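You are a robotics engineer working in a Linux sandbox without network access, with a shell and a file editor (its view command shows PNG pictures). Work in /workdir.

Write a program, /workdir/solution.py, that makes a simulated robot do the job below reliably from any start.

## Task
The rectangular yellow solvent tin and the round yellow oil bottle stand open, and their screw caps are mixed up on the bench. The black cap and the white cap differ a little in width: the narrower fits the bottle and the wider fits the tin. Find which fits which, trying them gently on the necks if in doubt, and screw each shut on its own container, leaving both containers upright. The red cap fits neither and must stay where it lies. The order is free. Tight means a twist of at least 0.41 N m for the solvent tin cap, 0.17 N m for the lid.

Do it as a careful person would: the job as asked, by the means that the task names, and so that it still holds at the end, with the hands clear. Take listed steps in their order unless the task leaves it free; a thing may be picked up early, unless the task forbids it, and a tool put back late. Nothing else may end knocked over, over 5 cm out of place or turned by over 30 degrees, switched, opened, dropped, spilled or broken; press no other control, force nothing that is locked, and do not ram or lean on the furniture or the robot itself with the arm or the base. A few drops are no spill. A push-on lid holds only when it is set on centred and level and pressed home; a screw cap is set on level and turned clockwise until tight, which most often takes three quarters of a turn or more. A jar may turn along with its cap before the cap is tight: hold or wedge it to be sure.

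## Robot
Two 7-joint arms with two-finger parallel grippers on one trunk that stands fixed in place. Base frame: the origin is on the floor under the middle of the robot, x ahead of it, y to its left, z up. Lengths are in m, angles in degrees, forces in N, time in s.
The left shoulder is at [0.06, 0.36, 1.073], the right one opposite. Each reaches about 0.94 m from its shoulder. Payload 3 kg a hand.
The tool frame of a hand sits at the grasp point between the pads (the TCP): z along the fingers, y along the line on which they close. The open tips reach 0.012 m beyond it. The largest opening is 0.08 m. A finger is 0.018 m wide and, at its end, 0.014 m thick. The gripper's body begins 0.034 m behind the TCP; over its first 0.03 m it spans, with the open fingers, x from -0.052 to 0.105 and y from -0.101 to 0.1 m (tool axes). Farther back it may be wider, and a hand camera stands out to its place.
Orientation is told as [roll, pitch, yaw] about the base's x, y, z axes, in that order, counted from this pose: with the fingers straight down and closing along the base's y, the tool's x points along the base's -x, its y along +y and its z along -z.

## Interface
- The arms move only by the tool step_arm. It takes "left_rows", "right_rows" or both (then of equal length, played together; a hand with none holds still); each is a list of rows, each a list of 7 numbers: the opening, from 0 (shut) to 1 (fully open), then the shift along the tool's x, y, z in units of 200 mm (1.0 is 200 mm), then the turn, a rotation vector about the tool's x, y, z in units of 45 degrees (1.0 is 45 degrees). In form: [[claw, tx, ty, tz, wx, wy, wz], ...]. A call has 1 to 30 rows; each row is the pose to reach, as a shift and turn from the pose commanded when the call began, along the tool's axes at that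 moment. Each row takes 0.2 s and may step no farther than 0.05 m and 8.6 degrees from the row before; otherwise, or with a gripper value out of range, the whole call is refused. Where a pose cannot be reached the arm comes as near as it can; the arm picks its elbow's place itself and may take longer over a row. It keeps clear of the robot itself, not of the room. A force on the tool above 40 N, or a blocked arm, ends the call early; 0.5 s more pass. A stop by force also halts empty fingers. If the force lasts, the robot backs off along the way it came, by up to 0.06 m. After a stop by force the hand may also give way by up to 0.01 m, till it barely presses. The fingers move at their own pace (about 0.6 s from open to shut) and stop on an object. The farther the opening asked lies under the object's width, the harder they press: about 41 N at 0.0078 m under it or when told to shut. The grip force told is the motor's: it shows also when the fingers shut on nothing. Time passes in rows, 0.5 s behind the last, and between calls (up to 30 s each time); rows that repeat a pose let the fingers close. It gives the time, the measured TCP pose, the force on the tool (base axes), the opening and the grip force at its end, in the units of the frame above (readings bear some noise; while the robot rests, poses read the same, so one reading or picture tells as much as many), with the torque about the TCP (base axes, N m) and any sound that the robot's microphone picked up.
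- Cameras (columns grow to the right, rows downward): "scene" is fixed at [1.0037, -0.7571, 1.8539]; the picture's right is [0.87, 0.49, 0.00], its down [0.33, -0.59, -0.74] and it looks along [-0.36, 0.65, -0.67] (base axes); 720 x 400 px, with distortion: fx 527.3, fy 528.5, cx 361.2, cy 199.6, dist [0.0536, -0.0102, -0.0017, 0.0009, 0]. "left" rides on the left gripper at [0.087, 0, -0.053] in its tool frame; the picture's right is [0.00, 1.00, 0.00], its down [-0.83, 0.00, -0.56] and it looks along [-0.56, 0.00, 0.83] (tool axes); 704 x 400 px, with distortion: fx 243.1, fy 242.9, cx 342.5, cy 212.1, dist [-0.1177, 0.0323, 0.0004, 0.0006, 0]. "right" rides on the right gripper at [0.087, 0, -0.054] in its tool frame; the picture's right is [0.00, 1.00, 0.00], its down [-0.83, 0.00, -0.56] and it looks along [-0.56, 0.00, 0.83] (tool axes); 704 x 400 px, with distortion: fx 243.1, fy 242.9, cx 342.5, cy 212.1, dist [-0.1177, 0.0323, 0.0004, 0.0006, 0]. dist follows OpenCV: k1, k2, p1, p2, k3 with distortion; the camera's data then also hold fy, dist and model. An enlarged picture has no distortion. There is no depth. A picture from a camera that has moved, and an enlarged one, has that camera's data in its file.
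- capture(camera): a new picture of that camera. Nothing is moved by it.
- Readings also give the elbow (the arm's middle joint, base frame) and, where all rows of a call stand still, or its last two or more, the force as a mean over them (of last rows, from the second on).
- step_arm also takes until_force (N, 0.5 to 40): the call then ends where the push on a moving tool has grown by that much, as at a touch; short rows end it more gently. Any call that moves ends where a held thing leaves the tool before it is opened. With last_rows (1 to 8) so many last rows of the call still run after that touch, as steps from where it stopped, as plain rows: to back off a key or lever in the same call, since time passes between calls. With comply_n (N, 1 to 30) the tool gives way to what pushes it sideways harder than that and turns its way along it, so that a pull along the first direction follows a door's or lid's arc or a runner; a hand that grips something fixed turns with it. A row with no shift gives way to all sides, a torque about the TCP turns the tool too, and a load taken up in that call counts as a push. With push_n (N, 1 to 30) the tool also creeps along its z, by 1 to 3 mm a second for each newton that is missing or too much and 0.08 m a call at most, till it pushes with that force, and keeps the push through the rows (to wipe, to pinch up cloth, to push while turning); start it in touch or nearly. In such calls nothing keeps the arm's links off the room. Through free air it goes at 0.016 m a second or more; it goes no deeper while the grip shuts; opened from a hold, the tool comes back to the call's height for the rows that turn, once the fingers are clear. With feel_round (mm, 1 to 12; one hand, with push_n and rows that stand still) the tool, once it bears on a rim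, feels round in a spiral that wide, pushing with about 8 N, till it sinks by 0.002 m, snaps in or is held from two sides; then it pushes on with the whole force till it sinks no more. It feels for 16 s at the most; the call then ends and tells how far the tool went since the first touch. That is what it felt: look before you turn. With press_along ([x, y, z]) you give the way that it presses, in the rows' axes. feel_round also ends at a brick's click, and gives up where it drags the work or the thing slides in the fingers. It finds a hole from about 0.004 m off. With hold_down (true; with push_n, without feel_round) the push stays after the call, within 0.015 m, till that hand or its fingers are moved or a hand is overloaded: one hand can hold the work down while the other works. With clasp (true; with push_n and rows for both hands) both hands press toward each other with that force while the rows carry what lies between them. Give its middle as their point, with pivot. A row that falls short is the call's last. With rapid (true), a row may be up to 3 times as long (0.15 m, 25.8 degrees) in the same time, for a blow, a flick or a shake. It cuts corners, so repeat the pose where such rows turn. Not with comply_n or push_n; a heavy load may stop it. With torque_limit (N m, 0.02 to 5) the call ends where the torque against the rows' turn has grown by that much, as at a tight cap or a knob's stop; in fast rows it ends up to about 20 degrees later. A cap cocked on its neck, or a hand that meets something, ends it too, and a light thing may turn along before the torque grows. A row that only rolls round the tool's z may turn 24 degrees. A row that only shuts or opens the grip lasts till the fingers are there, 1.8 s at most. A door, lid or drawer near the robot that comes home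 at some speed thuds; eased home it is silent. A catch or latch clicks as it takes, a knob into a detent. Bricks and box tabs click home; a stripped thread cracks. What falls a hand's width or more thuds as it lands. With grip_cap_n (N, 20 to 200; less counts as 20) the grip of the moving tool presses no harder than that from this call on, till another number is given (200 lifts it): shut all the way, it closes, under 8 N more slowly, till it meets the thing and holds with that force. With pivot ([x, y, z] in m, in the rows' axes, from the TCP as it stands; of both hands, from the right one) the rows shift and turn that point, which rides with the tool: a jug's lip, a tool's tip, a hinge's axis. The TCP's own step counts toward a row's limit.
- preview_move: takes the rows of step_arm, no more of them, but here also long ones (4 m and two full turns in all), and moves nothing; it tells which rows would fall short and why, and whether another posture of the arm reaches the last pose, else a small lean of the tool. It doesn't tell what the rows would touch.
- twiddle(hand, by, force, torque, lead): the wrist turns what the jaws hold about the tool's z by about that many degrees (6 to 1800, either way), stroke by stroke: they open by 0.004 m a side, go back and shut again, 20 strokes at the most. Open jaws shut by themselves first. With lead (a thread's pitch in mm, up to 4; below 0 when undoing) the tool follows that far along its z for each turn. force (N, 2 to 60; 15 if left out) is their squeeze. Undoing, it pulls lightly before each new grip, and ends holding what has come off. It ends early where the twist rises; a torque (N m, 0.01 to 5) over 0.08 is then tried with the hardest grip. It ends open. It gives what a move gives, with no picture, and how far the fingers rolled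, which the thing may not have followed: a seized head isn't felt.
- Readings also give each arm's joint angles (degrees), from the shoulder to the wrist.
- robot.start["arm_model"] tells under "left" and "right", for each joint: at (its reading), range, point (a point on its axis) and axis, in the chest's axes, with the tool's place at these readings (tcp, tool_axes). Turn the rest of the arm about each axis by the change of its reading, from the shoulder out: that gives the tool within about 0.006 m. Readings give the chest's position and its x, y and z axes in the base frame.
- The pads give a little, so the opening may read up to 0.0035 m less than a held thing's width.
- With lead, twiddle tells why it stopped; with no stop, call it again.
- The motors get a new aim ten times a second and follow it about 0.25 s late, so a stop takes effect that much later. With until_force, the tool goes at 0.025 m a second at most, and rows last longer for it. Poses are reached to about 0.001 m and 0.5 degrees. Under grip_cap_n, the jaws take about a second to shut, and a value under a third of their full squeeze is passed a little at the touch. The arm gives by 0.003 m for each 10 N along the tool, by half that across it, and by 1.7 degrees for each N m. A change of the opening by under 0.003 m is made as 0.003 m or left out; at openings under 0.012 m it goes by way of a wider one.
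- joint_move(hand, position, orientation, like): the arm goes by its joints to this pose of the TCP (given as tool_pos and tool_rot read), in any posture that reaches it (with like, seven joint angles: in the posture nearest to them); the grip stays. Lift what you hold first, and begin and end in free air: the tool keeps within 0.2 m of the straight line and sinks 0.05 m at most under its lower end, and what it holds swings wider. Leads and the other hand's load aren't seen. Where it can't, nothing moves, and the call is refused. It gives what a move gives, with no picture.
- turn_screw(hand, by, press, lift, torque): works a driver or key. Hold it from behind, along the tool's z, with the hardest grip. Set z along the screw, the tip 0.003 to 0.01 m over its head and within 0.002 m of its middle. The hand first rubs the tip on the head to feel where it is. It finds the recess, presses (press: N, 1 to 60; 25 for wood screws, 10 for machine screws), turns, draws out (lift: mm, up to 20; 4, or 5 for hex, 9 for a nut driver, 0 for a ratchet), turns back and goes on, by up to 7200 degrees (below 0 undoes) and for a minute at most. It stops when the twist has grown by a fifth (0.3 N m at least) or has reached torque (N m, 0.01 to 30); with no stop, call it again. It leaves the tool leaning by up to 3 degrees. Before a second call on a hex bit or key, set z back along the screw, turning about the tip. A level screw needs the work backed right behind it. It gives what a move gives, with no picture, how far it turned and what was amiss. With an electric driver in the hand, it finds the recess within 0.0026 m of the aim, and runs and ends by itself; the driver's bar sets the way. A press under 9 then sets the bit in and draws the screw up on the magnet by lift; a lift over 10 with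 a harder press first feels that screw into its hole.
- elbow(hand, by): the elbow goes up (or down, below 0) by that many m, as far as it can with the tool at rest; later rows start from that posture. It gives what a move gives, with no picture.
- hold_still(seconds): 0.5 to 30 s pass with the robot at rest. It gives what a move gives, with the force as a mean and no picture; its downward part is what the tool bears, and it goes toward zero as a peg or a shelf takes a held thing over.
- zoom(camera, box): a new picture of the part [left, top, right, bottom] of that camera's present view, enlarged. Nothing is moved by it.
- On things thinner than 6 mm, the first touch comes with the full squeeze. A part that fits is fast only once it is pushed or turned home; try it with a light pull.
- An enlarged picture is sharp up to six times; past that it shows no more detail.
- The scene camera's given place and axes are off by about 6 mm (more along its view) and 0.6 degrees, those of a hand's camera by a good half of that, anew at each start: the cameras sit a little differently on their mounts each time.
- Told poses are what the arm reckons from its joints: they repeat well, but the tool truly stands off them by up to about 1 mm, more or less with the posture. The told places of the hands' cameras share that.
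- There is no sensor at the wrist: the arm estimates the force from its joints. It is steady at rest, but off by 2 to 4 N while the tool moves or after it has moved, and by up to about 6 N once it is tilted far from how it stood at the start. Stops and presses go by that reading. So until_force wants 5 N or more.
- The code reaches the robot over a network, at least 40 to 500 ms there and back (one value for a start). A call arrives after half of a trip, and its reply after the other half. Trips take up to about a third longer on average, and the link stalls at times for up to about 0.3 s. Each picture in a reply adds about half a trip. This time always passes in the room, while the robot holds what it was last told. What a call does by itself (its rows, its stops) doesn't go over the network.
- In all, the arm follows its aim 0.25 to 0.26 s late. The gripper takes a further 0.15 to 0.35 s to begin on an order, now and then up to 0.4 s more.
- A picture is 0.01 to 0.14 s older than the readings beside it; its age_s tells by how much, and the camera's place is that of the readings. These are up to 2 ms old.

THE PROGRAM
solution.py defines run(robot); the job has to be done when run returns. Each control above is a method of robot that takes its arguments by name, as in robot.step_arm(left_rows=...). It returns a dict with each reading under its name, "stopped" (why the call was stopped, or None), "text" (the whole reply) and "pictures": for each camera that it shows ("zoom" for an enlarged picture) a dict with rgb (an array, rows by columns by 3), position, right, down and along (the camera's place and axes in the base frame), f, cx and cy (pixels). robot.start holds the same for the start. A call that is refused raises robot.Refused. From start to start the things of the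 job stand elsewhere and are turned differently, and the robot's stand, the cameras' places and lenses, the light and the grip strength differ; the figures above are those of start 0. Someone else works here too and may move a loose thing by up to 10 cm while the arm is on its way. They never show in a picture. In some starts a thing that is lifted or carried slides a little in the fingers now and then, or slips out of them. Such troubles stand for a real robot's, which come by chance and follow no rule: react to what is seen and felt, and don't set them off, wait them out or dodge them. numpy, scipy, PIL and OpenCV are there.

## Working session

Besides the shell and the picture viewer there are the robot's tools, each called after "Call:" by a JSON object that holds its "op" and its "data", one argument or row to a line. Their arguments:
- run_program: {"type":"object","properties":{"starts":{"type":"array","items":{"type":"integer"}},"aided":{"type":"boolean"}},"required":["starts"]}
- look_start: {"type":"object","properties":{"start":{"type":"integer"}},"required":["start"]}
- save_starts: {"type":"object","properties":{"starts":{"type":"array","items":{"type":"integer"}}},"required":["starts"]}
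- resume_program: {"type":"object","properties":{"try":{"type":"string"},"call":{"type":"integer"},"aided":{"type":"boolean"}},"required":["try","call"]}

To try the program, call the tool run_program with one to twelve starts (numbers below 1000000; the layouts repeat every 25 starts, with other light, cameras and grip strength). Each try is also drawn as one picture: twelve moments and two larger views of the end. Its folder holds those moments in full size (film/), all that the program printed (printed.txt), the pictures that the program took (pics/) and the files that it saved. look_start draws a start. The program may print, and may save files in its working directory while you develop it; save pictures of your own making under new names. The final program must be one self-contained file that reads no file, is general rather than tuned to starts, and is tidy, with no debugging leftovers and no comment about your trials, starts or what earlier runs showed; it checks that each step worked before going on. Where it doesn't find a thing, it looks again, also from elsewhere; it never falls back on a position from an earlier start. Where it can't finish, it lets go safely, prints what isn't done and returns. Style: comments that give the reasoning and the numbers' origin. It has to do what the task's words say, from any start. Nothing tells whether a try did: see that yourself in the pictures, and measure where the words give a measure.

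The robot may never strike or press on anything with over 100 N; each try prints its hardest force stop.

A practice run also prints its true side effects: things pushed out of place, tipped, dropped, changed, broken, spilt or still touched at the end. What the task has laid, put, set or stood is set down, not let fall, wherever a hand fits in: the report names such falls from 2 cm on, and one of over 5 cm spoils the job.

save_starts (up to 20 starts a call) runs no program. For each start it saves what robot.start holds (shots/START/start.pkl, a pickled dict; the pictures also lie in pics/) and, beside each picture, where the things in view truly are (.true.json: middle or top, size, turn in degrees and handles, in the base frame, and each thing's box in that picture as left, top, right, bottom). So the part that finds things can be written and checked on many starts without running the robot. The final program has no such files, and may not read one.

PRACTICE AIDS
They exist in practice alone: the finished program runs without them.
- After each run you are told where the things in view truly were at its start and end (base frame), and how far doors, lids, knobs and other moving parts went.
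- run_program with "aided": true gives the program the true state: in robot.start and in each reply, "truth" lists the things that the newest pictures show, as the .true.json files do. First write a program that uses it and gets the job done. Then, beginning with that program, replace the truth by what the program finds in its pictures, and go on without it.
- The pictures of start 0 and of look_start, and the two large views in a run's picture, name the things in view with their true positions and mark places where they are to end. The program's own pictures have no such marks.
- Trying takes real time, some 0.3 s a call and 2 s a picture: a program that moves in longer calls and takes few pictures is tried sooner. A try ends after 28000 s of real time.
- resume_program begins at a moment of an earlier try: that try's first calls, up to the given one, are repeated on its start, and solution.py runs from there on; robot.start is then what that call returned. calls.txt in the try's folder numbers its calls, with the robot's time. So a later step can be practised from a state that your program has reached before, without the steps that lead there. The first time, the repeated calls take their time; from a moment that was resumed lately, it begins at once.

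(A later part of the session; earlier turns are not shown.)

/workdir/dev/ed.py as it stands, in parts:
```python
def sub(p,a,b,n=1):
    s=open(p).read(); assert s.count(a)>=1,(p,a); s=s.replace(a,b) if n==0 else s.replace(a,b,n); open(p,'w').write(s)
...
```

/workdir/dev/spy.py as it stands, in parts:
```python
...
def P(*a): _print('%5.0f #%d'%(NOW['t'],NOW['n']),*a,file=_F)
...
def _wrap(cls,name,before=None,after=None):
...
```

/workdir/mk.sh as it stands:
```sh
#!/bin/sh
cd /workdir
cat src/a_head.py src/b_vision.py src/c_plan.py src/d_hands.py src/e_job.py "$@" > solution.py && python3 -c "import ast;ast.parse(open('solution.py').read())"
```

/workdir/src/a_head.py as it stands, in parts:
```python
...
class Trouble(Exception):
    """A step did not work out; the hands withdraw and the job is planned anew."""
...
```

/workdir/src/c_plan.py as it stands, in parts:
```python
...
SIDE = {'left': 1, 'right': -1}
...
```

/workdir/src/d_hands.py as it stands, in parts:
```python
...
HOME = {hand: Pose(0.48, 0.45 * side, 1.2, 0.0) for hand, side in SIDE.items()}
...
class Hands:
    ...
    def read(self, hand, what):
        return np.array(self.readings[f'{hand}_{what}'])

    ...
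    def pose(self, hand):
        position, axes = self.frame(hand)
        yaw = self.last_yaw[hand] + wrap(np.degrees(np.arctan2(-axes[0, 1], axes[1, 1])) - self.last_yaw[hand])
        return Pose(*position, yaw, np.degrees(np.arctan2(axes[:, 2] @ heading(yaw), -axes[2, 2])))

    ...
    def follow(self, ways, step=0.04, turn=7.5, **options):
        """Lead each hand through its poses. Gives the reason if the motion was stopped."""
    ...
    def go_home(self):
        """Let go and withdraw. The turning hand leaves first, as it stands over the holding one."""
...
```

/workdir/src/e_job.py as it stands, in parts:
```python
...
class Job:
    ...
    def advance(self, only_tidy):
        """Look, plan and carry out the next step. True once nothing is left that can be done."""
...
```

```bash
cd /workdir && cat src/d_hands.py
```

```text
# ---------------------------------------------------------------------- moving
HOME = {hand: Pose(0.48, 0.45 * side, 1.2, 0.0) for hand, side in SIDE.items()}
# Plain rows between the upright and the holding posture pass a singular shoulder, so that
# change is made by the joints, clear of the bench. These joint angles keep the elbow up.
READY = {hand: Pose(0.5, 0.27 * side, 1.25, -75.0 * side, HOLD_PITCH) for hand, side in SIDE.items()}
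UPRIGHT_JOINTS = [0, -10, 0, 110, 0, 80, 0]
HOLDING_JOINTS = [17, 35, 4, 98, 98, 48, -135]
LEVEL = np.diag([-1.0, 1.0, -1.0])      # the tool's axes at roll = pitch = yaw = 0


class Hands:
    """The robot's two hands and their cameras, in base coordinates."""

    def __init__(self, robot):
        self.robot = robot
        self.readings = robot.start
        self.opening = dict.fromkeys(SIDE, OPEN)
        self.before_grip = dict(self.opening)
        self.last_yaw = dict.fromkeys(SIDE, 0.0)
        self.wood = dict.fromkeys(SIDE)                         # the wood's colour in each camera
        self.misfit = {hand: np.zeros(3) for hand in SIDE}      # told less true camera place, tool axes
        self.first = {hand: (*self.frame(hand), Picture(robot.start['pictures'][hand])) for hand in SIDE}

    def read(self, hand, what):
        return np.array(self.readings[f'{hand}_{what}'])

    def frame(self, hand):
        turn = Rotation.from_euler('xyz', self.read(hand, 'tool_rot'), degrees=True)
        return self.read(hand, 'tool_pos'), turn.as_matrix() @ LEVEL

    def pose(self, hand):
        position, axes = self.frame(hand)
        yaw = self.last_yaw[hand] + wrap(np.degrees(np.arctan2(-axes[0, 1], axes[1, 1])) - self.last_yaw[hand])
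        return Pose(*position, yaw, np.degrees(np.arctan2(axes[:, 2] @ heading(yaw), -axes[2, 2])))

    def play(self, rows, **options):
        """One call of step_arm; a row is a shift (m) and a turn (degrees) in the tool's axes."""
        count = max(map(len, rows.values()))
        for hand, own in rows.items():
            own = np.array(own)[np.minimum(np.arange(count), len(own) - 1)]
            options[hand + '_rows'] = np.c_[np.full(count, self.opening[hand] / OPEN), own[:, :3] / 0.2, own[:, 3:] / 45].tolist()
        self.readings = self.robot.step_arm(**options)
        for hand in rows:
            self.last_yaw[hand] = self.pose(hand).yaw
        if 'left the tool' in (self.readings['stopped'] or ''):
            self.play({hand: np.zeros((3, 6)) for hand in rows})    # till the empty fingers have shut
            raise Trouble('something has slipped out of the fingers')
        return self.readings['stopped']

    def follow(self, ways, step=0.04, turn=7.5, **options):
        """Lead each hand through its poses. Gives the reason if the motion was stopped."""
        poses = {hand: between([self.pose(hand), *way], step, turn)[1:] for hand, way in ways.items()}
        for start in range(0, max(map(len, poses.values())), 22):       # 22 rows turn by under half a turn
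            rows = {}
            for hand, own in poses.items():
                part = own[min(start, len(own) - 1):start + 22]
                position, axes = self.frame(hand)
                turns = Rotation.from_matrix(axes.T @ tool_axes(part[:, 3], part[:, 4])).as_rotvec(degrees=True)
                rows[hand] = np.c_[(part[:, :3] - position) @ axes, turns]
            stopped = self.play(rows, **options)
            if stopped:
                return stopped
        return None

    def go(self, hand, *way, **options):
        """As follow, where anything but arriving is trouble."""
        stopped = self.follow({hand: way}, **options)
        if stopped:
            raise Trouble(f'the {hand} hand was stopped: {stopped}')
        if np.linalg.norm(self.read(hand, 'tool_pos') - way[-1][:3]) > 0.006:
            raise Trouble(f'the {hand} hand fell short')

    def settle(self, hand, pose):
        """Every move ends up to 0.5 mm off; small further ones take out what matters of that."""
        for _ in range(4):
            now = self.pose(hand)
            if np.hypot(now.x - pose.x, now.y - pose.y) < 0.0003 and abs(now.z - pose.z) < 0.0007:
                break
            self.go(hand, pose, step=0.01)

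    def rise(self, hand):
        """Straight up, till the hand is over everything."""
        now = self.pose(hand)
        if now.z < hover(now).z - 0.003:
            self.follow({hand: [hover(now)]}, step=0.025)

    def travel(self, hand, pose):
        self.rise(hand)
        self.go(hand, pose, step=0.03 if self.opening[hand] == 0 else 0.04)

    def lower(self, hand, pose):
        """Down among the things, slowly, stopping at anything unforeseen."""
        self.go(hand, pose, step=0.01, until_force=14)

    def touch(self, hand, pose):
        """Down till the hand's load meets something, or to the pose. Gives the height reached.

        The force reading wanders by a few N, so a stop counts only when a second one confirms it.
        """
        height = np.inf
        while self.follow({hand: [pose]}, step=0.002, until_force=6) and self.holds(hand):
            before, height = height, self.pose(hand).z
            if height > before - 0.001:
                break
        return self.pose(hand).z

    def grip(self, hand, least, most, force=200):
        """Shut the fingers on something of about this width, and give the width."""
        self.before_grip[hand], self.opening[hand] = max(self.opening[hand], AJAR), 0.0
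        self.play({hand: np.zeros((4, 6))}, grip_cap_n=force)
        width = float(self.read(hand, 'opening'))
        if not least <= width <= most:
            raise Trouble(f'the {hand} hand shut to {width * 1000:.0f} mm, not on what it was meant to take')
        return width

    def twist(self, hand):
        """The twist between a turning hand and the one that holds against it; both feel it."""
        holder = OTHER[hand]
        lever = self.read(holder, 'tool_pos') - self.read(hand, 'tool_pos')
        held = self.read(holder, 'wrist_torque') + np.cross(lever, self.read(holder, 'ft_force'))
        return (self.read(hand, 'wrist_torque')[2] - held[2]) / 2

    def is_fast(self, hand):
        """Does the held thing resist a light pull? The arm gives 4 mm to about 12 N, and then stays put."""
        pose = self.pose(hand)
        self.follow({hand: [pose._replace(z=pose.z + 0.004)]}, step=0.001)
        rise = self.pose(hand).z - pose.z
        self.follow({hand: [pose]}, step=0.002)
        return rise < 0.002

    def roll(self, hand, angle, **options):
        """Turn the hand clockwise about its own axis."""
        angles = np.linspace(0, angle, int(np.ceil(abs(angle) / 5)) + 1)[1:]
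        self.play({hand: np.outer(angles, [0, 0, 0, 0, 0, 1])}, **options)

    def holds(self, hand):
        return self.opening[hand] == 0 and self.read(hand, 'opening') > 0.015

    def release(self, hand, opening=None):
        """Open the fingers, as far as they were before the grip unless told otherwise."""
        if self.opening[hand] == 0:
            self.opening[hand] = opening or self.before_grip[hand]
            self.play({hand: np.zeros((4, 6))})

    def change_posture(self, hand, pose, joints):
        turn = Rotation.from_matrix(tool_axes(pose.yaw, pose.pitch) @ LEVEL).as_euler('xyz', degrees=True)
        self.readings = self.robot.joint_move(hand=hand, position=list(pose[:3]), orientation=turn.tolist(), like=joints)
        self.last_yaw[hand] = pose.yaw

    def go_home(self):
        """Let go and withdraw. The turning hand leaves first, as it stands over the holding one."""
        for hand in sorted(SIDE, key=lambda hand: self.pose(hand).pitch):
            self.release(hand)
            self.rise(hand)
            self.opening[hand] = OPEN
            if self.pose(hand).pitch > HOLD_PITCH - 10:
                self.follow({hand: [READY[hand]]})
                self.change_posture(hand, HOME[hand], UPRIGHT_JOINTS)
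            elif distance(self.pose(hand), HOME[hand]) > 0.01:
                self.follow({hand: [HOME[hand]]})
            if abs(self.read(hand, 'joint angles')[0]) > 50:    # the shoulder has wound round in its singular place
                self.change_posture(hand, HOME[hand], UPRIGHT_JOINTS)

    def corrected(self, hand, data):
        return dict(data, position=data['position'] - self.frame(hand)[1] @ self.misfit[hand])

    def view(self, hand):
        view = View(self.corrected(hand, self.robot.capture(camera=hand)['pictures'][hand]), self.wood[hand])
        self.wood[hand] = view.wood
        return view

    def zoom(self, hand, point, radius):
        """An enlarged picture of this much round a point; the camera sits on the hand as it did at the start."""
        (position, axes), (first_position, first_axes, first) = self.frame(hand), self.first[hand]
        point = first_position + first_axes @ (axes.T @ (point - position) + self.misfit[hand])
        size = np.array(first.rgb.shape[1::-1])
        half = np.clip(first.focal[1] * radius / np.linalg.norm(point - first.origin), 34, 100)     # 34: six times
        reach = half * size / size[1]
        middle = np.clip(first.pixels(point), reach, size - reach)
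        box = [int(v) for v in (*(middle - reach), *(middle + reach))]
        return Picture(self.corrected(hand, self.robot.zoom(camera=hand, box=box)['pictures']['zoom']))
```

```bash
cd /workdir && cat src/e_job.py
```

```text
# --------------------------------------------------------------------- the job
# (left, right) poses for pictures of the bench's whole front strip. The later
# rounds look from other sides, and are used only while something is missing.
SURVEY = [[(Pose(x, left, 1.27, yaw), Pose(x, right, 1.27, -yaw)) for left, right in ((0.42, -0.12), (0.12, -0.42))]
          for x, yaw in ((0.64, 0), (0.68, 50), (0.68, -50), (0.5, 0))]
ENOUGH = {'tin': 0.5, 'bottle': 0.55, 'white': 0.68, 'black': 0.68, 'red': 0.6}     # match scores

# Tight is 0.41 and 0.17. Past that the twist climbs for some 15 degrees more to the thread's end,
# and there the fingers slip, at 0.5 to 0.9 on the tin and 0.4 to 0.5 on the bottle, so they strip
# nothing. The aims are for the mean over 40 degrees, well above the reading's drift of 0.1.
TWIST_AIM = {'tin': 0.44, 'bottle': 0.28}
TURNING_GRIP = {'tin': 200, 'bottle': 25}
# A cap drops onto its neck from up to 0.8 mm off, so tries 1.2 mm apart leave no gaps.
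SEAT_TRIES = [np.zeros(3), *(0.0012 * heading(np.array([0, 180, 60, 240, 120, 300]))),
              *(0.0023 * heading(np.arange(0, 360, 30))), *(0.0034 * heading(np.arange(0, 360, 20)))]


class Job:
    def __init__(self, robot):
        self.hands = Hands(robot)
        self.world = {}         # the things that stand on the bench
        self.exact = set()      # those seen from close by, which is better than a survey
        self.homes = {}
        self.shifted = set()
        self.colours = {}       # the cap for each container
        self.capped = set()     # containers whose cap is on the neck
        self.tight = set()
        self.doubts = []        # odd matches that a survey has been made for
        self.failures = []      # (hand, pose) of steps that went wrong
        self.once_bare = False  # cells of the bench that have been seen bare
        self.planner = None
        self.steps = []         # what is left of the plan
        self.expected = {}      # the world for which that was planned

    # ----- finding
    def find(self, views, name, tin):
        if name == 'bottle':
            return find_bottle(views, tin, self.colours[name] if name in self.capped else None)
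        if name != 'tin':
            return find_cap(views, name, self.once_bare if len(views) > 1 else False)
        found, score = find_tin(views)
        if 'tin' in self.capped:    # the open mouth no longer tells the ends apart
            found = found._replace(yaw=wrap(tin.yaw + wrap(found.yaw - tin.yaw, 180)))
        return found, score

    def survey(self):
        """Find everything anew, and map the bench for the planner."""
        gone = [self.colours[name] for name in self.capped]
        wanted = [name for name in ENOUGH if name not in gone]
        views = []
        for stops in SURVEY:
            for left, right in stops:
                self.hands.follow({'left': [left], 'right': [right]})
                views += [self.hands.view(hand) for hand in SIDE]
            found = {}
            for name in wanted:
                thing, score = self.find(views, name, self.world.get('tin') if name == 'tin' else found.get('tin'))
                if score > ENOUGH[name]:
                    found[name] = thing
            if len(found) == len(wanted):
                break
        self.hands.follow({hand: [HOME[hand]] for hand in SIDE})
        missing = [name for name in wanted if name not in found and (name in CONTAINERS or name != 'red' and not self.colours)]
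        if missing:
            raise Trouble('cannot find: ' + ', '.join(missing))

        for name, thing in found.items():
            if name in self.exact and name in self.world and same_place(thing, self.world[name], 0.008):
                found[name] = self.world[name]
            else:
                self.exact.discard(name)
                self.note(thing)
        self.world = found
        bare, edge = map_bench(views, found.values())
        self.once_bare |= bare
        self.planner = Planner(bare, edge, self.colours, self.homes, self.failures)

    def note(self, thing):
        """Take a thing's new place. Unless the robot has shifted a container, it belongs where it is found."""
        if thing.name in CONTAINERS and thing.name not in self.shifted:
            self.homes[thing.name] = thing
        self.world[thing.name] = thing

    def size(self, colour):
        """Radius and height of a cap; the mean of both, till they have been told apart."""
        names = [name for name in CONTAINERS if self.colours.get(name, colour) == colour]
        return np.mean([(CAP_RADIUS[name], CAP_HEIGHT[name]) for name in names], 0)

    def circle(self, name):
        """Height, radius and darkness of the round edge by which a thing is located exactly."""
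        if name in CONTAINERS:
            return RIM[name], MOUTH[name], True
        radius, height = self.size(name)
        return BENCH + height, radius, name == 'black'

    def sight(self, hand, name):
        """Locate a thing's axis in an enlarged picture. Gives (camera, centre, radius), or None."""
        thing = self.world[name]
        z, radius, dark = self.circle(name)
        picture = self.hands.zoom(hand, axis_of(thing, z), radius + 0.016)
        fit = fit_circle(picture, axis_of(thing, z), radius, dark)
        if fit is None:
            return None
        self.centre_on(name, fit[0])
        return (picture.origin, *fit)

    def must_sight(self, hand, name):
        seen = self.sight(hand, name) or self.sight(hand, name)
        if not seen:
            raise Trouble(f'the {name} is not where it was')
        return seen

    def centre_on(self, name, axis):
        thing = self.world[name]
        dx, dy = axis[:2] - axis_of(thing)[:2]
        self.note(thing._replace(x=thing.x + dx, y=thing.y + dy))
        self.exact.add(name)

    def look(self, hand, name, pose):
        """Check from above a pose that a thing, and what stands round it, is where it should be."""
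        self.hands.rise(hand)
        self.hands.follow({hand: [lookout(pose)]})
        views, tin = [self.hands.view(hand)], self.world['tin']
        for thing in besides(self.world, name):
            found, score = self.find(views, thing.name, tin)
            if score > ENOUGH[thing.name] + 0.1 and distance(found, thing) > 0.025 \
                    and all(distance(found, doubt) > 0.025 for doubt in self.doubts):
                self.doubts.append(found)
                raise Trouble(f'the {thing.name} seems to have been moved')
        if name in self.capped or name == 'tin':
            found, score = self.find(views, name, tin)
            if score < ENOUGH[name] - 0.1 or not same_place(found, self.world[name], 0.02):
                raise Trouble(f'the {name} is not where it was')
            if name not in self.capped or name not in self.exact or not same_place(found, self.world[name], 0.005):
                self.note(found)
        if self.world[name].tilt == 90:
            cap = self.world[name]
            picture = self.hands.zoom(hand, axis_of(cap, CAP_TOP), 0.035)
            found = fit_attitude([picture], self.hands.wood[hand], cap, *self.size(name))
            if not found or distance(found, cap) > 0.008:
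                raise Trouble(f'the {name} is not where it was')
        elif name not in self.capped:
            self.must_sight(hand, name)

    def calibrate(self, hand, name, poses):
        """Find how the camera really sits, from an open mouth seen at several yaws.

        The mouth's known size gives the camera's height. The mouth stays put, so
        whatever part of its apparent place turns with the hand is the camera's offset.
        """
        seen = []
        for pose in poses:
            self.hands.follow({hand: [pose]})
            seen.append((self.hands.frame(hand)[1], *self.must_sight(hand, name)))
        axes, cameras, centres, radii = map(np.array, zip(*seen))
        heights = cameras[:, 2] - RIM[name]
        too_high = np.mean(heights * (1 - MOUTH[name] / radii))
        points = (cameras + (centres - cameras) * (1 - too_high / heights)[:, None])[:, :2].ravel()
        terms = np.concatenate([np.c_[np.eye(2), turn[:2, :2]] for turn in axes])
        fit = np.linalg.lstsq(terms, points, rcond=None)[0]
        if np.abs(terms @ fit - points).max() > 0.004:
            raise Trouble(f'the {name} moved while it was being measured')
        self.hands.misfit[hand] += [*fit[2:], -too_high]
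        self.centre_on(name, fit)

    def overlook(self, hand, thing):
        """An upright pose over a thing, or as near as the arm reaches, with the camera looking outward."""
        line = axis_of(thing)[:2] - shoulder(hand)[:2]
        x, y = shoulder(hand)[:2] + unit(line) * min(np.linalg.norm(line), 0.75)
        return Pose(x, y, 1.11, np.degrees(np.arctan2(line[1], line[0])))

    def walk_round(self, cap):
        """Bring the nearer hand's camera to one side of a cap after another, as a container may hide it."""
        hand = 'left' if cap.y > 0 else 'right'
        pose = self.overlook(hand, cap)
        for turn in (0, 70, -70, -140):
            self.hands.follow({hand: [lookout(pose._replace(yaw=pose.yaw + SIDE[hand] * turn))]})
            yield hand

    def inspect(self, colour):
        """See how a cap lies that has fallen, been tipped or been moved by someone."""
        cap, pictures = self.world.pop(colour), []
        for hand in self.walk_round(cap):
            pictures.append(self.hands.zoom(hand, axis_of(cap, CAP_TOP), 0.035))
        self.hands.go_home()
        found = fit_attitude(pictures, self.hands.wood[hand], cap, *self.size(colour))
        if found:
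            self.note(found)
            self.exact.add(colour)

    def prepare(self):
        """Calibrate both cameras, then measure the two caps: the wider is the tin's."""
        for hand in SIDE:
            for name in sorted(CONTAINERS, key=lambda name: np.linalg.norm(axis_of(self.world[name]) - shoulder(hand))):
                pose = self.overlook(hand, self.world[name])
                try:        # a mouth beyond reach shows between the fingers, or well to their side
                    self.calibrate(hand, name, [pose._replace(yaw=pose.yaw + turn) for turn in (-90, 0, 90)])
                    break
                except Trouble as trouble:
                    print('Looking elsewhere:', trouble)
            else:
                raise Trouble(f'could not calibrate the {hand} camera')
            self.hands.go_home()
        radii = {}
        for colour in ('white', 'black'):
            for hand in self.walk_round(self.world[colour]):
                seen = self.sight(hand, colour)
                if seen:
                    radii[colour] = seen[2]
                    break
            self.hands.go_home()
        if len(radii) < 2 or abs(radii['white'] - radii['black']) < 0.0006:
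            raise Trouble('could not tell the caps apart')
        self.colours = dict(zip(('bottle', 'tin'), sorted(radii, key=radii.get)))
        print(', '.join(f'the {colour} cap is {2000 * radii[colour]:.1f} mm wide and goes on the {name}'
                        for name, colour in self.colours.items()))

    # ----- handling
    def take(self, planned, grasp):
        """Grip a thing from above, where it is now. Gives the hand's pose."""
        hands, hand, name = self.hands, grasp.hand, planned.name

        def aim():
            pose = carried(grasp.pose, planned, self.world[name])
            if self.planner.room(Sweep(hand, (hover(pose), pose), grasp.opening), besides(self.world, name)) < 0.002:
                raise Trouble(f'there is no room to take the {name} as planned')
            return pose

        hands.opening[hand] = grasp.opening
        self.look(hand, name, grasp.pose)
        hands.go(hand, hover(aim()))
        if name not in CONTAINERS and not grasp.pose.pitch:
            # Seen from the same height as the neck will be, what is left of the camera's error cancels.
            hands.lower(hand, aim()._replace(z=CAP_TOP + SIGHT))
            self.must_sight(hand, name)
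        pose = aim()
        if name == 'bottle' and name in self.capped:    # the cap keeps the fingers off the shoulder for 4 mm more
            pose = pose._replace(z=pose.z - 0.004)
        hands.lower(hand, pose)
        hands.settle(hand, pose)
        if name in CONTAINERS:
            hands.grip(hand, *((0.055, 0.066) if grasp.opening == OPEN else (0.02, 0.036)))
        else:       # the pads give by up to 2 mm; the other cap is 3 mm wider or narrower
            width = 2 * self.size(name)[0]
            hands.grip(hand, width - 0.0028, width + 0.001)
        return pose

    def set_down(self, hand, pose):
        """Lower a held thing to the bench by touch, and let go. It may have slid down the pads by 20 mm."""
        height = self.hands.touch(hand, pose._replace(z=pose.z - 0.004))
        if self.hands.holds(hand) and height > pose.z + 0.022:
            raise Trouble('something is in the way under the hand')
        self.hands.release(hand)

    def shift(self, step):
        hands, hand, name = self.hands, step.grasp.hand, step.thing.name
        taken = self.take(step.thing, step.grasp)
        way = [taken._replace(z=step.way[0].z), *step.way[1:]]
        way = [pose._replace(z=pose.z + taken.z - step.grasp.pose.z) for pose in way]
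        self.shifted.add(name)
        self.exact.discard(name)
        try:
            hands.go(hand, way[0], step=0.004)
            hands.go(hand, *way[1:], step=0.012, turn=4)       # slowly enough not to slop
            self.set_down(hand, way[-1]._replace(z=taken.z))
        except Trouble:
            now = hands.pose(hand)
            if hands.holds(hand):
                passed = int(np.argmin([distance(now, pose) + 0.001 * abs(now.yaw - pose.yaw) for pose in way]))
                hands.follow({hand: way[passed::-1]}, step=0.012, turn=4)
                self.set_down(hand, taken)
            self.world[name] = self.world[name]._replace(yaw=self.world[name].yaw + hands.pose(hand).yaw - taken.yaw)
            raise
        self.world[name] = step.goal
        if not step.thing.tilt:
            self.exact.add(name)
        hands.go_home()

    def close(self, step):
        """Hold a container, fetch its cap and screw it on."""
        hands, hand, holder, name = self.hands, step.hand, OTHER[step.hand], step.thing.name
        hands.change_posture(holder, READY[holder], HOLDING_JOINTS)
        _, turn = stance(self.world[name], hand, step.yaw)
        self.look(hand, name, turn)
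        if name not in self.capped:
            over = Pose(*axis_of(self.world[name], RIM[name] + SIGHT), turn.yaw)
            hands.go(hand, hover(over))
            self.calibrate(hand, name, [over._replace(yaw=turn.yaw + SIDE[hand] * by) for by in (120, 60, 0)])
        step = self.planner.closing(self.world, name)
        if not step or step.hand != hand:
            raise Trouble(f'there is no room to close the {name} as planned')

        hold, turn = stance(step.thing, hand, step.yaw)
        hands.rise(hand)
        hands.follow({hand: [standoff(turn)]})
        hands.go(holder, hover(hold))
        if name not in self.capped:
            self.must_sight(hand, name)
        if not same_place(self.world[name], step.thing, 0.004):
            raise Trouble(f'the {name} has been moved')
        hands.lower(holder, hold)
        hands.grip(holder, 0.055, 0.066)

        if name not in self.capped:
            cap = self.world[self.colours[name]]
            taken = self.take(cap, step.grasp)
            self.exact.discard(cap.name)
            try:
                turn = self.seat(hand, name, turn._replace(yaw=turn.yaw + SWING))
            except Trouble:
                if hands.holds(hand):
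                    hands.travel(hand, hover(taken))
                    hands.lower(hand, taken._replace(z=taken.z + LOW))
                    self.set_down(hand, taken)
                raise
            self.capped.add(name)
            del self.world[cap.name]
        else:
            hands.opening[hand] = AJAR
            turn = turn._replace(yaw=turn.yaw + SWING)
            hands.go(hand, hover(turn))
            hands.lower(hand, turn)
        self.screw(hand, name, turn)
        self.tight.add(name)
        hands.go_home()

    def seat(self, hand, name, turn):
        """Set the held cap over the neck, down to the start of the thread. Gives the pose for turning it."""
        hands = self.hands
        hands.travel(hand, hover(turn))
        hands.go(hand, turn._replace(z=RIM[name] + SIGHT), step=0.015)
        mouth = self.must_sight(hand, name)[1]
        tcp, axes = hands.frame(hand)
        picture = hands.zoom(hand, tcp + 0.01 * axes[:, 2], 0.02)
        held = [0, 0, held_cap_depth(picture, tcp, axes, CAP_RADIUS[name], CAP_HEIGHT[name])]
        if not hands.holds(hand):
            raise Trouble('the cap has slipped out')
        level = tool_axes(turn.yaw, 0.0)
        for offset in SEAT_TRIES:
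            above = Pose(*(mouth - level @ (held + offset) + [0, 0, 0.003]), turn.yaw)
            hands.go(hand, above, step=0.008)
            hands.settle(hand, above)
            sunk = above.z - 0.003 - hands.touch(hand, above._replace(z=above.z - 0.016))
            if 0.0028 < sunk < 0.012:       # a cap that is over the neck sinks by 5 to 9 mm
                hands.roll(hand, 2 * SWING, push_n=5)       # a light push makes the thread take
                if hands.is_fast(hand):
                    return turn._replace(x=mouth[0], y=mouth[1])
            hands.go(hand, hands.pose(hand)._replace(z=above.z), step=0.004)
        raise Trouble(f'the cap did not go onto the {name}')

    def screw(self, hand, name, turn):
        """Turn a started cap clockwise, stroke by stroke, until its twist is well past tight."""
        hands, width, twists = self.hands, 2 * CAP_RADIUS[name], []
        for _ in range(12):
            hands.release(hand, width + 0.012)
            hands.go(hand, turn)
            hands.settle(hand, turn)
            hands.grip(hand, width - 0.0035, width + 0.002, TURNING_GRIP[name])
            slack = hands.twist(hand)
            for _ in range(6):
                hands.roll(hand, SWING / 3)
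                twists.append(hands.twist(hand) - slack)
                if not (hands.holds(hand) and hands.holds(OTHER[hand])):
                    raise Trouble(f'lost hold of the {name}')
                if sum(twists[-4:]) / 4 > TWIST_AIM[name]:
                    return twists
        raise Trouble(f'the cap on the {name} does not get tight')

    def choose(self, only_tidy):
        """Plan what can be done now. A tumbled cap is righted first."""
        names, stuck = [], []
        for name in CONTAINERS:
            cap = self.world.get(self.colours[name])
            if name in self.tight or only_tidy:
                continue
            steps = cap and cap.tilt and self.planner.righting(self.world, cap)
            if steps:
                return steps
            (names if name in self.capped or cap and not cap.tilt else stuck).append(name)
        steps, undone = self.planner.plan(self.world, names)
        if not steps and stuck:
            raise Trouble(f'cannot find or reach the {self.colours[stuck[0]]} cap')
        if not steps and undone:
            raise Trouble('found no way to go on')
        return steps

    def advance(self, only_tidy):
        """Look, plan and carry out the next step. True once nothing is left that can be done."""
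        self.survey()
        if not self.colours:
            self.prepare()
            return False
        for colour in sorted(set(self.colours.values()) & set(self.world) - self.exact):
            self.inspect(colour)
        steps, self.steps = self.steps, []
        if not steps or not all(name in self.expected and same_place(thing, self.expected[name], 0.012)
                                for name, thing in self.world.items()):
            steps, self.expected = self.choose(only_tidy), dict(self.world)
            if not steps:
                return True
        step = steps[0]
        try:
            (self.shift if isinstance(step, Shift) else self.close)(step)
        except (Trouble, self.hands.robot.Refused):
            self.failures.append(step.grasp[1:3] if isinstance(step, Shift)
                                 else (step.hand, stance(step.thing, step.hand, step.yaw)[1]))
            raise
        self.steps, self.expected = steps[1:], self.planner.after(self.expected, [step])
        return False

    def undone(self):
        faults = [f'the {name} is not screwed shut' for name in CONTAINERS if name not in self.tight]
        return faults + [f'the {name} is not back in its place' for name, home in self.homes.items()
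                         if astray(self.world[name], home)]


def same_place(a, b, within):
    return distance(a, b) < within and abs(wrap(a.yaw - b.yaw)) < 500 * within and a.tilt == b.tilt


def run(robot):
    job, troubles = Job(robot), 0
    for _ in range(50):
        try:
            if job.advance(only_tidy=troubles > 9):
                break
        except (Trouble, robot.Refused) as trouble:
            print('Starting over:', trouble)
            with suppress(Trouble, robot.Refused):
                job.hands.go_home()
            troubles += 1
            if troubles > 12:
                break
    faults = job.undone()
    print('Not done: ' + '; '.join(faults) if faults else 'Both containers are shut tight and in their places.')
```

```bash
cd /workdir && cat dev/spy.py && cat dev/sum.sh && cat dev/ed.py && cat dev/tp.py && cat dev/r2.py && cat dev/drop.py && ls runs | tail -30
```

```text
# ======================= DEV SPY
import pickle, time, traceback, functools
np.set_printoptions(precision=1,suppress=True,linewidth=200)
def _key(t):
    if 'size' not in t: return None
    n=t['name']
    return {'yellow solvent tin':'tin','lemon oil bottle':'bottle','solvent tin cap':'white','small glass jar':'jar'}.get(n) or (n=='lid' and ('red' if t['size'][0]>0.033 else 'black')) or None
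TR={}; LOG=[]; NOW={'t':0,'n':0}; HELD=set()
_print=print; _F=open('spy.txt','w',buffering=1); _LAST=[]
def P(*a): _print('%5.0f #%d'%(NOW['t'],NOW['n']),*a,file=_F)
def print(*a): P('>>',*a); _LAST.append(' '.join(map(str,a))[:90])
class Spy:
    def __init__(s,r): s.r=r; s.Refused=r.Refused; s.start=r.start; s.last=r.start; s.see(r.start,'start',{})
    def see(s,o,name,k):
        NOW['t']=o.get('t',NOW['t'])
        if 'left_tool_pos' in o: s.last=o
        for t in o.get('truth',[]):
            q=_key(t)
            if not q: continue
            if q in TR and q not in HELD and not(q in('white','black') and t['centre'][2]>0.99) and (np.linalg.norm(np.array(TR[q]['centre'])-t['centre'])>0.004 or abs(t['tilt']-TR[q]['tilt'])>3):
                P('!MOVED',q,TR[q]['centre'],TR[q]['yaw'],'->',t['centre'],t['yaw'],'tilt',t['tilt'],'since',TR[q]['t'],s.last['left_tool_pos'],s.last['right_tool_pos'])
            TR[q]=dict(t,t=NOW['t'])
        st=o.get('stopped')
        if st and 'as much as was asked' not in st and not k.get('torque_limit'): P('!STOP',st[:200])
        for l in o.get('text','').split('\n'):
            if any(w in l.lower() for w in('sound','heard','thud','crack','click','fell short','falls short')) and l[:40] not in (st or ''): P('!TEXT',l[:200])
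    def __getattr__(s,name):
        def f(**k):
            o=getattr(s.r,name)(**k); NOW['n']+=1; s.see(o,name,k)
            if name in('zoom','capture'):
                pic=list(o['pictures'].values())[-1]; tag=NOW.get('tag') or ''
                if 'seat' in tag and 'sight' not in tag:
                    t=TR['white' if tag.endswith('tin') else 'black']; p,R=NOW['job'].hands.frame(k['camera']); NOW['held']=((np.array(t['centre'])-p)@R*1000,t['tilt'])
                LOG.append(dict(n=NOW['n'],kind=name,hand=k['camera'],pic=dict(pic,rgb=None),truth=dict(TR),tag=NOW.get('tag'),pos=s.last[k['camera']+'_tool_pos'],rot=s.last[k['camera']+'_tool_rot'],misfit=NOW['job'].hands.misfit[k['camera']].copy(),world={k:tuple(v) for k,v in NOW['job'].world.items()}))
            return o
        return f
def _err(t):
    if t.name not in TR: return '?'
    w=TR[t.name]; e=(np.array([t.x,t.y])-w['centre'][:2])*1000
    return '%.1f,%.1f'%tuple(e)+(',%.0f°'%wrap(t.yaw-w['yaw']-180) if t.name=='tin' else '')
def _wrap(cls,name,before=None,after=None):
    f=getattr(cls,name)
    @functools.wraps(f)
    def g(s,*a,**k):
        old=NOW.get('tag'); NOW['tag']=(old or '')+'/'+name+''.join(':'+x for x in a if isinstance(x,str))
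        try:
            if before: before(s,*a)
            t0=time.process_time(); r=f(s,*a,**k); NOW['cpu']=time.process_time()-t0
            if after: after(s,r,*a)
            return r
        finally: NOW['tag']=old
    setattr(cls,name,g)
def _step(s):
    if isinstance(s,Shift):
        g=s.grasp
        return '%s%s%s>(%.2f,%.2f%s)%s%s'%(g.hand[0].upper(),s.thing.name[:3],'N' if s.thing.name=='tin' and g.opening==AJAR else '',s.goal.x,s.goal.y,',%+d'%wrap(s.goal.yaw-s.thing.yaw) if s.thing.name=='tin' else '','p%d'%g.pose.pitch if g.pose.pitch else '','H' if s.way[0].z-g.pose.z>0.02 else '')+('TIP' if s.goal.tilt!=s.thing.tilt else '')
    return '[%s %s %d c%.1f]'%(s.hand[0],s.thing.name[:3],s.yaw,s.cost)
_wrap(Job,'__init__',lambda s,*a:NOW.update(job=s))
_wrap(Job,'survey',None,lambda s,r:P('survey',' '.join(k[:3]+':'+_err(t) for k,t in s.world.items())))
_wrap(Job,'sight',None,lambda s,r,h,n:P('   sight',h[0],n,r and (_err(s.world[n]),'r%.2f'%(r[2]*1000))))
_wrap(Job,'look')
_wrap(Job,'find',None,lambda s,r,v,n,t:len(v)==1 and NOW['tag'].split('/')[-2].endswith(n) and P('   look',n,_err(r[0]),'%.2f'%r[1]))
_hcd=held_cap_depth
def held_cap_depth(*a): NOW['depth']=_hcd(*a); return NOW['depth']
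_wrap(Job,'take',None,lambda s,r,t,g:(HELD.add(t.name),P('  took',t.name,s.hands.read(g.hand,'opening'),s.hands.read(g.hand,'finger_force'))))
_wrap(Job,'calibrate',None,lambda s,r,h,n,p:P('  calib',h,n,s.hands.misfit[h]*1000,_err(s.world[n])))
_wrap(Job,'shift',lambda s,st:P('SHIFT',_step(st)),lambda s,r,st:HELD.clear())
_wrap(Job,'close',lambda s,st:P('CLOSE',_step(st)),lambda s,r,st:(s.hands.robot.r.capture(camera='scene') and 0))
_wrap(Job,'seat',None,lambda s,r,h,n,t:P('  seated','%.1f'%(NOW['depth']*1000),'z %.4f'%s.hands.pose(h).z,NOW.get('held')))
_wrap(Job,'screw',None,lambda s,r,h,n,t:P('  screwed',len(r)*10+60,' '.join('%.0f'%(x*100) for x in r)))
_wrap(Hands,'touch',None,lambda s,r,h,p:P('   touch %+.1f'%((r-p.z)*1000),s.read(h,'ft_force')))
_wrap(Hands,'grip',None,lambda s,r,h,a,b,*c:a>0.05 and P('   grip',h,r,s.read(h,'joint angles'),s.read(h,'elbow')*100))
_plan=Planner.plan
def _p(s,w,n,depth=[0]):
    depth[0]+=1; t0=time.process_time()
    try: r=_plan(s,w,n)
    finally: depth[0]-=1
    if not depth[0]: P('PLAN %.0fs'%(time.process_time()-t0),r[1],' '.join(map(_step,r[0])))
    return r
Planner.plan=_p
_wrap(Hands,'is_fast',None,lambda s,r,h:P('   tug',r))
_wrap(Job,'inspect',None,lambda s,r,c:P('INSPECT',c,c in s.world and (_err(s.world[c]),s.world[c][3:]),TR[c]['tilt'],TR[c]['yaw'],TR[c]['centre']))
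_run=run
def run(robot):
    try: _run(Spy(robot))
    except Exception: P(traceback.format_exc()); _LAST.append('CRASH '+traceback.format_exc()[-60:])
    _print(len(_LAST)-2,'troubles;',_LAST[-1])
    pickle.dump(LOG,open('log.pkl','wb'))
#!/bin/sh
for f in runs/$1_*/spy.txt; do echo "== $f"; grep -E "PLAN|>> [SNBL]|!|screwed|tug False|Trace|Error|INSPECT|TIP" $f | sed 's/np.float64//g' | cut -c1-${2:-210}; awk '/CLOSE/{t=0} /touch/{t++} /seated/{printf "tries %d; ",t} END{print ""}' $f; done
def sub(p,a,b,n=1):
    s=open(p).read(); assert s.count(a)>=1,(p,a); s=s.replace(a,b) if n==0 else s.replace(a,b,n); open(p,'w').write(s)
def cut(p,a,b,new):
    s=open(p).read(); i=s.index(a); j=s.index(b,i); open(p,'w').write(s[:i]+new+s[j:])
A,B,C,D,E,S=['/workdir/'+x for x in('src/a_head.py','src/b_vision.py','src/c_plan.py','src/d_hands.py','src/e_job.py','dev/spy.py')]
import pickle,glob,time,sys
exec(open('src/a_head.py').read()+open('src/b_vision.py').read()+open('src/c_plan.py').read())
sys.path.insert(0,'dev'); from lay import layout
def make(n,rng=None):
    W=layout(n); wx,wy=W['white']['centre'][:2]; xe=round(wx-0.12,2) if n!=10 else 0.63
    world={'white':Thing('white',wx,wy),'black':Thing('black',wx,wy+0.42),'red':Thing('red',wx-0.03,wy+0.2),
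      'tin':Thing('tin',*W['tin']['centre'][:2],float(wrap(W['tin']['yaw']+180))),'bottle':Thing('bottle',*W['bottle']['centre'][:2])}
    jy=W['jar']['centre'][1] if 'jar' in W else -0.35
    bare=(GRID_X>xe)&~((GRID_X>xe+0.26)&(GRID_Y>jy+0.17))&(np.hypot(GRID_X-xe-0.13,GRID_Y-jy)>0.035)&(box_distance(GRID_X-xe-0.155,GRID_Y-jy+0.1,90,(0.042,0.015))>0)
    if rng is not None:
        for _ in range(200):
            k=rng.choice(['tin','bottle','white','black']); a=rng.uniform(0,360); d=rng.uniform(0.04,0.1)*heading(a); t=world[k]
            t=Thing(k,t.x+d[0],t.y+d[1],float(wrap(t.yaw+(rng.uniform(-40,40) if k=='tin' else 0))))
            if Planner(bare,xe,{},{},[]).room(Haul(k,((t.x,t.y,BENCH,t.yaw),)),[o for o in world.values() if o.name!=k])>0.01: world[k]=t; break
    return world,bare,xe
def step(s):
    if isinstance(s,Shift):
        g=s.grasp
        return '%s%s%s>(%.2f,%.2f%s)%s%s'%(g.hand[0].upper(),s.thing.name[:3],'N' if s.thing.name=='tin' and g.opening==AJAR else '',s.goal.x,s.goal.y,',%+d'%wrap(s.goal.yaw-s.thing.yaw) if s.thing.name=='tin' else '','p%d'%g.pose.pitch if g.pose.pitch else '','H' if s.way[0].z-g.pose.z>0.02 else '')
    return '[%s %s %d c%.1f]'%(s.hand[0],s.thing.name[:3],s.yaw,s.cost)
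def sim(n,rng=None):
    world,bare,xe=make(n%25,rng); caps={'tin':'white','bottle':'black'}; t0=time.time(); homes={k:world[k] for k in CONTAINERS}
    P,u=Planner(bare,xe,caps,homes,[]).plan(world,list(CONTAINERS))
    print(n,'%.0fs'%(time.time()-t0),'%.1f'%total(P),'FAIL%d %s'%(u,[(t.name,round(float(t.x),3),round(float(t.y),3),round(t.yaw)) for t in world.values()]) if u else '',' '.join(map(step,P)),flush=True)
if __name__=='__main__':
    for n in range(int(sys.argv[1]),int(sys.argv[2])): sim(n,np.random.default_rng(n) if n>=25 else None)

def run(robot):
    np.set_printoptions(precision=0,suppress=True,linewidth=200)
    H=Hands.__new__(Hands); H.robot=robot; H.readings=robot.start; H.opening={'left':OPEN,'right':OPEN}; H.before_grip={'left':AJAR,'right':AJAR}; H.last_yaw={'left':0,'right':0}
    h='left'
    def st(t=''): print(t,np.round(H.pose(h),2).tolist(),H.read(h,'joint angles'),H.read(h,'elbow')*100)
    st()
    for left,right in SURVEY[0]: H.follow({'left':[left]}); st()
    H.follow({h:[HOME[h]]}); st()
    L=lookout(Pose(0.8,0.125,1.048,-25,20))
    for f in (0.25,0.5,0.75,1): H.follow({h:[Pose(*(np.array(HOME[h])*(1-f)+f*np.array(L)))]}); st()
    H.follow({h:[HOME[h]]}); st()
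    H.change_posture(h,HOME[h],UPRIGHT_JOINTS); st('reset')
    H.follow({h:[L]}); st()
    H.follow({h:[HOME[h]]}); st()

_seat=Job.seat; _DONE=set()
def _drop(s,hand,name,turn):
    if name not in _DONE:
        _DONE.add(name); H=s.hands; H.rise(hand); p=H.pose(hand)
        H.follow({hand:[p._replace(pitch=-25,z=p.z+0.02)]}); H.release(hand); H.play({hand:np.zeros((10,6))}); raise Trouble('DEV drop')
    return _seat(s,hand,name,turn)
Job.seat=_drop
021_start1
021_start10
021_start4
021_start5
021_start7
021_start9
022_start4
023_start4
024_start4
025_start4
026_start4
027_start4
028_start4
029_start4
030_start14
030_start20
030_start24
030_start5
031_start27
031_start9
032_start16
032_start27
032_start33
032_start36
033_start11
033_start13
033_start4
033_start5
034_start5
035_start5
```

```bash
cd /workdir && cp -r src dev/src_ctx6a && cat > /tmp/e1.py <<'EOF'
exec(open('/workdir/dev/ed.py').read())
sub(D,"""    def play(self, rows, **options):""","""    def command(self, control, **arguments):
        try:
            self.readings = control(**arguments)
        except self.robot.Refused as refusal:
            raise Trouble(f'a move was refused: {refusal}') from refusal

    def play(self, rows, **options):""")
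sub(D,"""        self.readings = self.robot.step_arm(**options)
""","""        self.command(self.robot.step_arm, **options)
""")
sub(D,"""        self.readings = self.robot.joint_move(hand=hand, position=list(pose[:3]), orientation=turn.tolist(), like=joints)
""","""        self.command(self.robot.joint_move, hand=hand, position=list(pose[:3]), orientation=turn.tolist(), like=joints)
""")
sub(D,"""            if abs(self.read(hand, 'joint angles')[0]) > 50:    # the shoulder has wound round in its singular place
""","""            # With the upper arm upright, joints 1 and 3 can wind against each other, and that adds up.
            if abs(self.read(hand, 'joint angles')[2]) > 12:
""")
sub(E,"""        self.hands.follow({hand: [HOME[hand]] for hand in SIDE})
""","""        self.hands.go_home()
""")
sub(E,"""        except (Trouble, self.hands.robot.Refused):
""","""        except Trouble:
""")
sub(E,"""    for _ in range(50):
        try:
            if job.advance(only_tidy=troubles > 9):""","""    for _ in range(70):
        try:
            if job.advance(only_tidy=troubles > 15):""")
sub(E,"""            with suppress(Trouble, robot.Refused):""","""            with suppress(Trouble):""")
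sub(E,"if troubles > 12:","if troubles > 19:")
sub(S,"_wrap(Job,'look')","_wrap(Job,'look',None,lambda s,r,h,n,p:P('   joints',h[0],s.hands.read(h,'joint angles').round()))\n_wrap(Hands,'change_posture',lambda s,h,p,j:p==HOME[h] and s.pose(h).pitch<30 and P('   reset',h[0],s.read(h,'joint angles').round()))")
EOF
python3 /tmp/e1.py && ./mk.sh dev/spy.py && (timeout 560 python3 dev/tp.py 0 13 > /tmp/tp_a.txt 2>&1 & timeout 560 python3 dev/tp.py 13 25 > /tmp/tp_b.txt 2>&1; wait; cat /tmp/tp_a.txt /tmp/tp_b.txt | cut -c1-330)
```

```text
0 20s 8.1  Rbot>(0.64,-0.12)p12 [l bot 75 c0.0] Rbot>(0.78,-0.20)p12 Lwhi>(0.66,0.20)p20 Ltin>(0.72,0.05,-90)p12 [l tin 75 c0.0] Ltin>(0.74,0.04,+90)p12 Rbot>(0.74,-0.18)p12
1 4s 8.1  Ltin>(0.74,-0.05,+38)p20 [r tin -75 c1.4] Rbot>(0.64,-0.12)p12 [l bot 75 c0.5] Ltin>(0.66,0.15,-38)p20 Rbot>(0.81,-0.23)p12
2 30s 9.6  Rbot>(0.64,-0.12)p20 [l bot 75 c0.2] Rbot>(0.81,-0.09)p20 Lwhi>(0.70,0.40)p12H Ltin>(0.76,0.23,+18) [l tin 75 c0.0] Ltin>(0.71,0.24,-18)
3 11s 7.2  Rbot>(0.64,-0.03)p-12 [l bot 60 c0.4] Rtin>(0.66,0.07,+46)p35 [r tin -60 c0.1] Rtin>(0.78,0.06,-46)p35 Rbot>(0.62,-0.19)p-12
4 14s 6.8  Rbot>(0.64,-0.07)p12 [l bot 75 c0.0] LtinN>(0.72,-0.05,-2)p12 [r tin -90 c0.7] LtinN>(0.81,0.09,+2)p12 Rbot>(0.75,-0.02)p12
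5 41s 12.7  Rwhi>(0.71,-0.25)p12 LtinN>(0.69,-0.05,+41)p12 [r tin -75 c0.0] RtinN>(0.83,-0.20,-15)p12 Lbot>(0.71,-0.03)p45 [l bot 60 c0.1] Lbot>(0.87,0.02)p45 RtinN>(0.71,-0.10,+0)p12 LtinN>(0.81,0.13,-26)p20
6 5s 5.3  Ltin>(0.69,-0.00,-90) [r tin -75 c0.0] Rbot>(0.59,-0.17)p12 [l bot 75 c0.0] Ltin>(0.72,0.02,+90) Rbot>(0.76,-0.25)p12
7 41s 13.1  Lbot>(0.71,-0.03)p12 [l bot 75 c0.0] Lbot>(0.79,0.05)p12 Rwhi>(0.71,0.15)p-45 Ltin>(0.69,-0.03,-89)H [l tin 75 c0.0] Ltin>(0.77,0.41,+89)H Lbot>(0.72,-0.05)p12
8 12s 6.4  [l bot 75 c0.2] Lwhi>(0.62,0.40)p-45 Lbot>(0.78,0.10)p12 Ltin>(0.64,0.25,+56) [l tin 75 c0.0] Ltin>(0.75,0.47,-56)
9 3s 5.8  [l bot 75 c0.3] Rwhi>(0.70,-0.20)p20 RtinN>(0.72,-0.03,-12)p12 [r tin -90 c1.2] RtinN>(0.78,-0.06,+12)p12
10 32s 10.4  Lbla>(0.71,0.35)p20 Rbot>(0.69,-0.03)p12 [l bot 60 c0.1] Rwhi>(0.71,-0.20)p-12 Rbot>(0.83,-0.15)p12 LtinN>(0.75,-0.05,-61)p20 [r tin -90 c0.1] LtinN>(0.69,0.15,+61)p20 Rbot>(0.79,-0.11)p12
11 23s 9.8  Rwhi>(0.66,-0.35)p-20 Ltin>(0.66,-0.00,-73) [r tin -75 c0.1] Ltin>(0.74,0.25,+0)p12 Rbot>(0.66,-0.03)p12 [l bot 60 c0.3] Rbot>(0.71,-0.23)p12 Ltin>(0.66,-0.02,+73)
12 8s 4.7  Ltin>(0.69,-0.00,-71) [r tin -75 c0.1] Rbot>(0.59,-0.17)p12 [l bot 75 c0.0] Ltin>(0.68,0.03,+71) Rbot>(0.76,-0.29)p12
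13 12s 5.9  Ltin>(0.59,0.12,+84) [r tin -75 c0.4] Ltin>(0.73,0.10,+0) Lbot>(0.67,-0.07)p12 [l bot 75 c0.0] Ltin>(0.74,0.22,-84)
14 25s 9.8  Lbot>(0.64,0.05)p20 [l bot 75 c0.0] Rbot>(0.78,-0.15)p12 Lwhi>(0.66,0.25)p12 Ltin>(0.76,0.17,-56) [l tin 75 c0.0] Ltin>(0.78,0.22,+56) Rbot>(0.82,0.04)p35
15 31s 10.1  Rwhi>(0.70,-0.20)p-20 Ltin>(0.68,0.03,-64)p12 [r tin -75 c0.0] Ltin>(0.78,0.25,+0)p12 Rbot>(0.72,-0.00)p12 [l bot 90 c0.3] Ltin>(0.79,0.10,+64)p12 Rbot>(0.64,-0.35)p12
16 63s 11.1  Rwhi>(0.71,-0.30)p-20 Rbot>(0.83,-0.20)p12 LtinN>(0.73,-0.00,+30)p12 [r tin -90 c0.7] Ltin>(0.79,0.25,+0)p12 Rbot>(0.69,-0.05)p12 [l bot 60 c0.1] Ltin>(0.79,0.18,-30) Rbot>(0.81,-0.20)p12
17 19s 6.6  Lwhi>(0.66,0.25)p-45 Ltin>(0.76,0.15,-9) [l tin 75 c0.3] Rbot>(0.70,-0.03)p20 [l bot 75 c0.0] Rbot>(0.81,-0.05)p20
18 28s 7.1  Rbot>(0.64,-0.12)p-12 [l bot 75 c0.0] Rbot>(0.72,-0.23)p-12 Lwhi>(0.66,0.25)p12 Ltin>(0.76,0.17,-87) [l tin 75 c0.0] Ltin>(0.73,0.43,+87)
19 38s 7.6  Rtin>(0.69,-0.00,+31) Rbot>(0.59,-0.15)p-12 [l bot 75 c0.0] Rwhi>(0.57,-0.30)p-20 [r tin -90 c0.3] Ltin>(0.59,0.04,-31) Rbot>(0.74,-0.24)p-12
20 54s 9.2  Lwhi>(0.66,-0.05)p12 Ltin>(0.64,0.10,-2)H [r tin -75 c0.0] Lbot>(0.66,-0.10)p-12 [l bot 75 c0.0] Ltin>(0.64,0.33,+2) Lbot>(0.79,0.06)p12
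21 25s 7.3  Rbot>(0.61,-0.25)p12 Ltin>(0.69,-0.00,-32) [r tin -75 c0.1] Rbot>(0.63,-0.12)p-12 [l bot 75 c0.0] Ltin>(0.67,0.38,+32) Lbot>(0.71,-0.05)p12
22 33s 7.8  Rbot>(0.61,-0.10)p12 [l bot 75 c0.0] Rbot>(0.77,-0.15)p12 Lwhi>(0.61,0.25)p20 Ltin>(0.73,0.20,+1) [l tin 75 c0.0] Ltin>(0.75,0.46,-1)
23 43s 8.1  Rbla>(0.66,-0.25)p-45 Rtin>(0.66,0.15,+0)p12 [r bot -75 c0.4] Rwhi>(0.66,-0.30)p-20 Ltin>(0.66,0.10,+53) [r tin -75 c0.0] Rtin>(0.72,-0.02,-53)p12
24 17s 9.9  Lbot>(0.71,0.12)p12 [l bot 75 c0.5] Rbot>(0.83,-0.05)p35 Lwhi>(0.75,0.50)p12 Ltin>(0.77,0.17,+33) [l tin 75 c0.0] Ltin>(0.78,0.33,-33) Lbot>(0.81,0.11)p45
```

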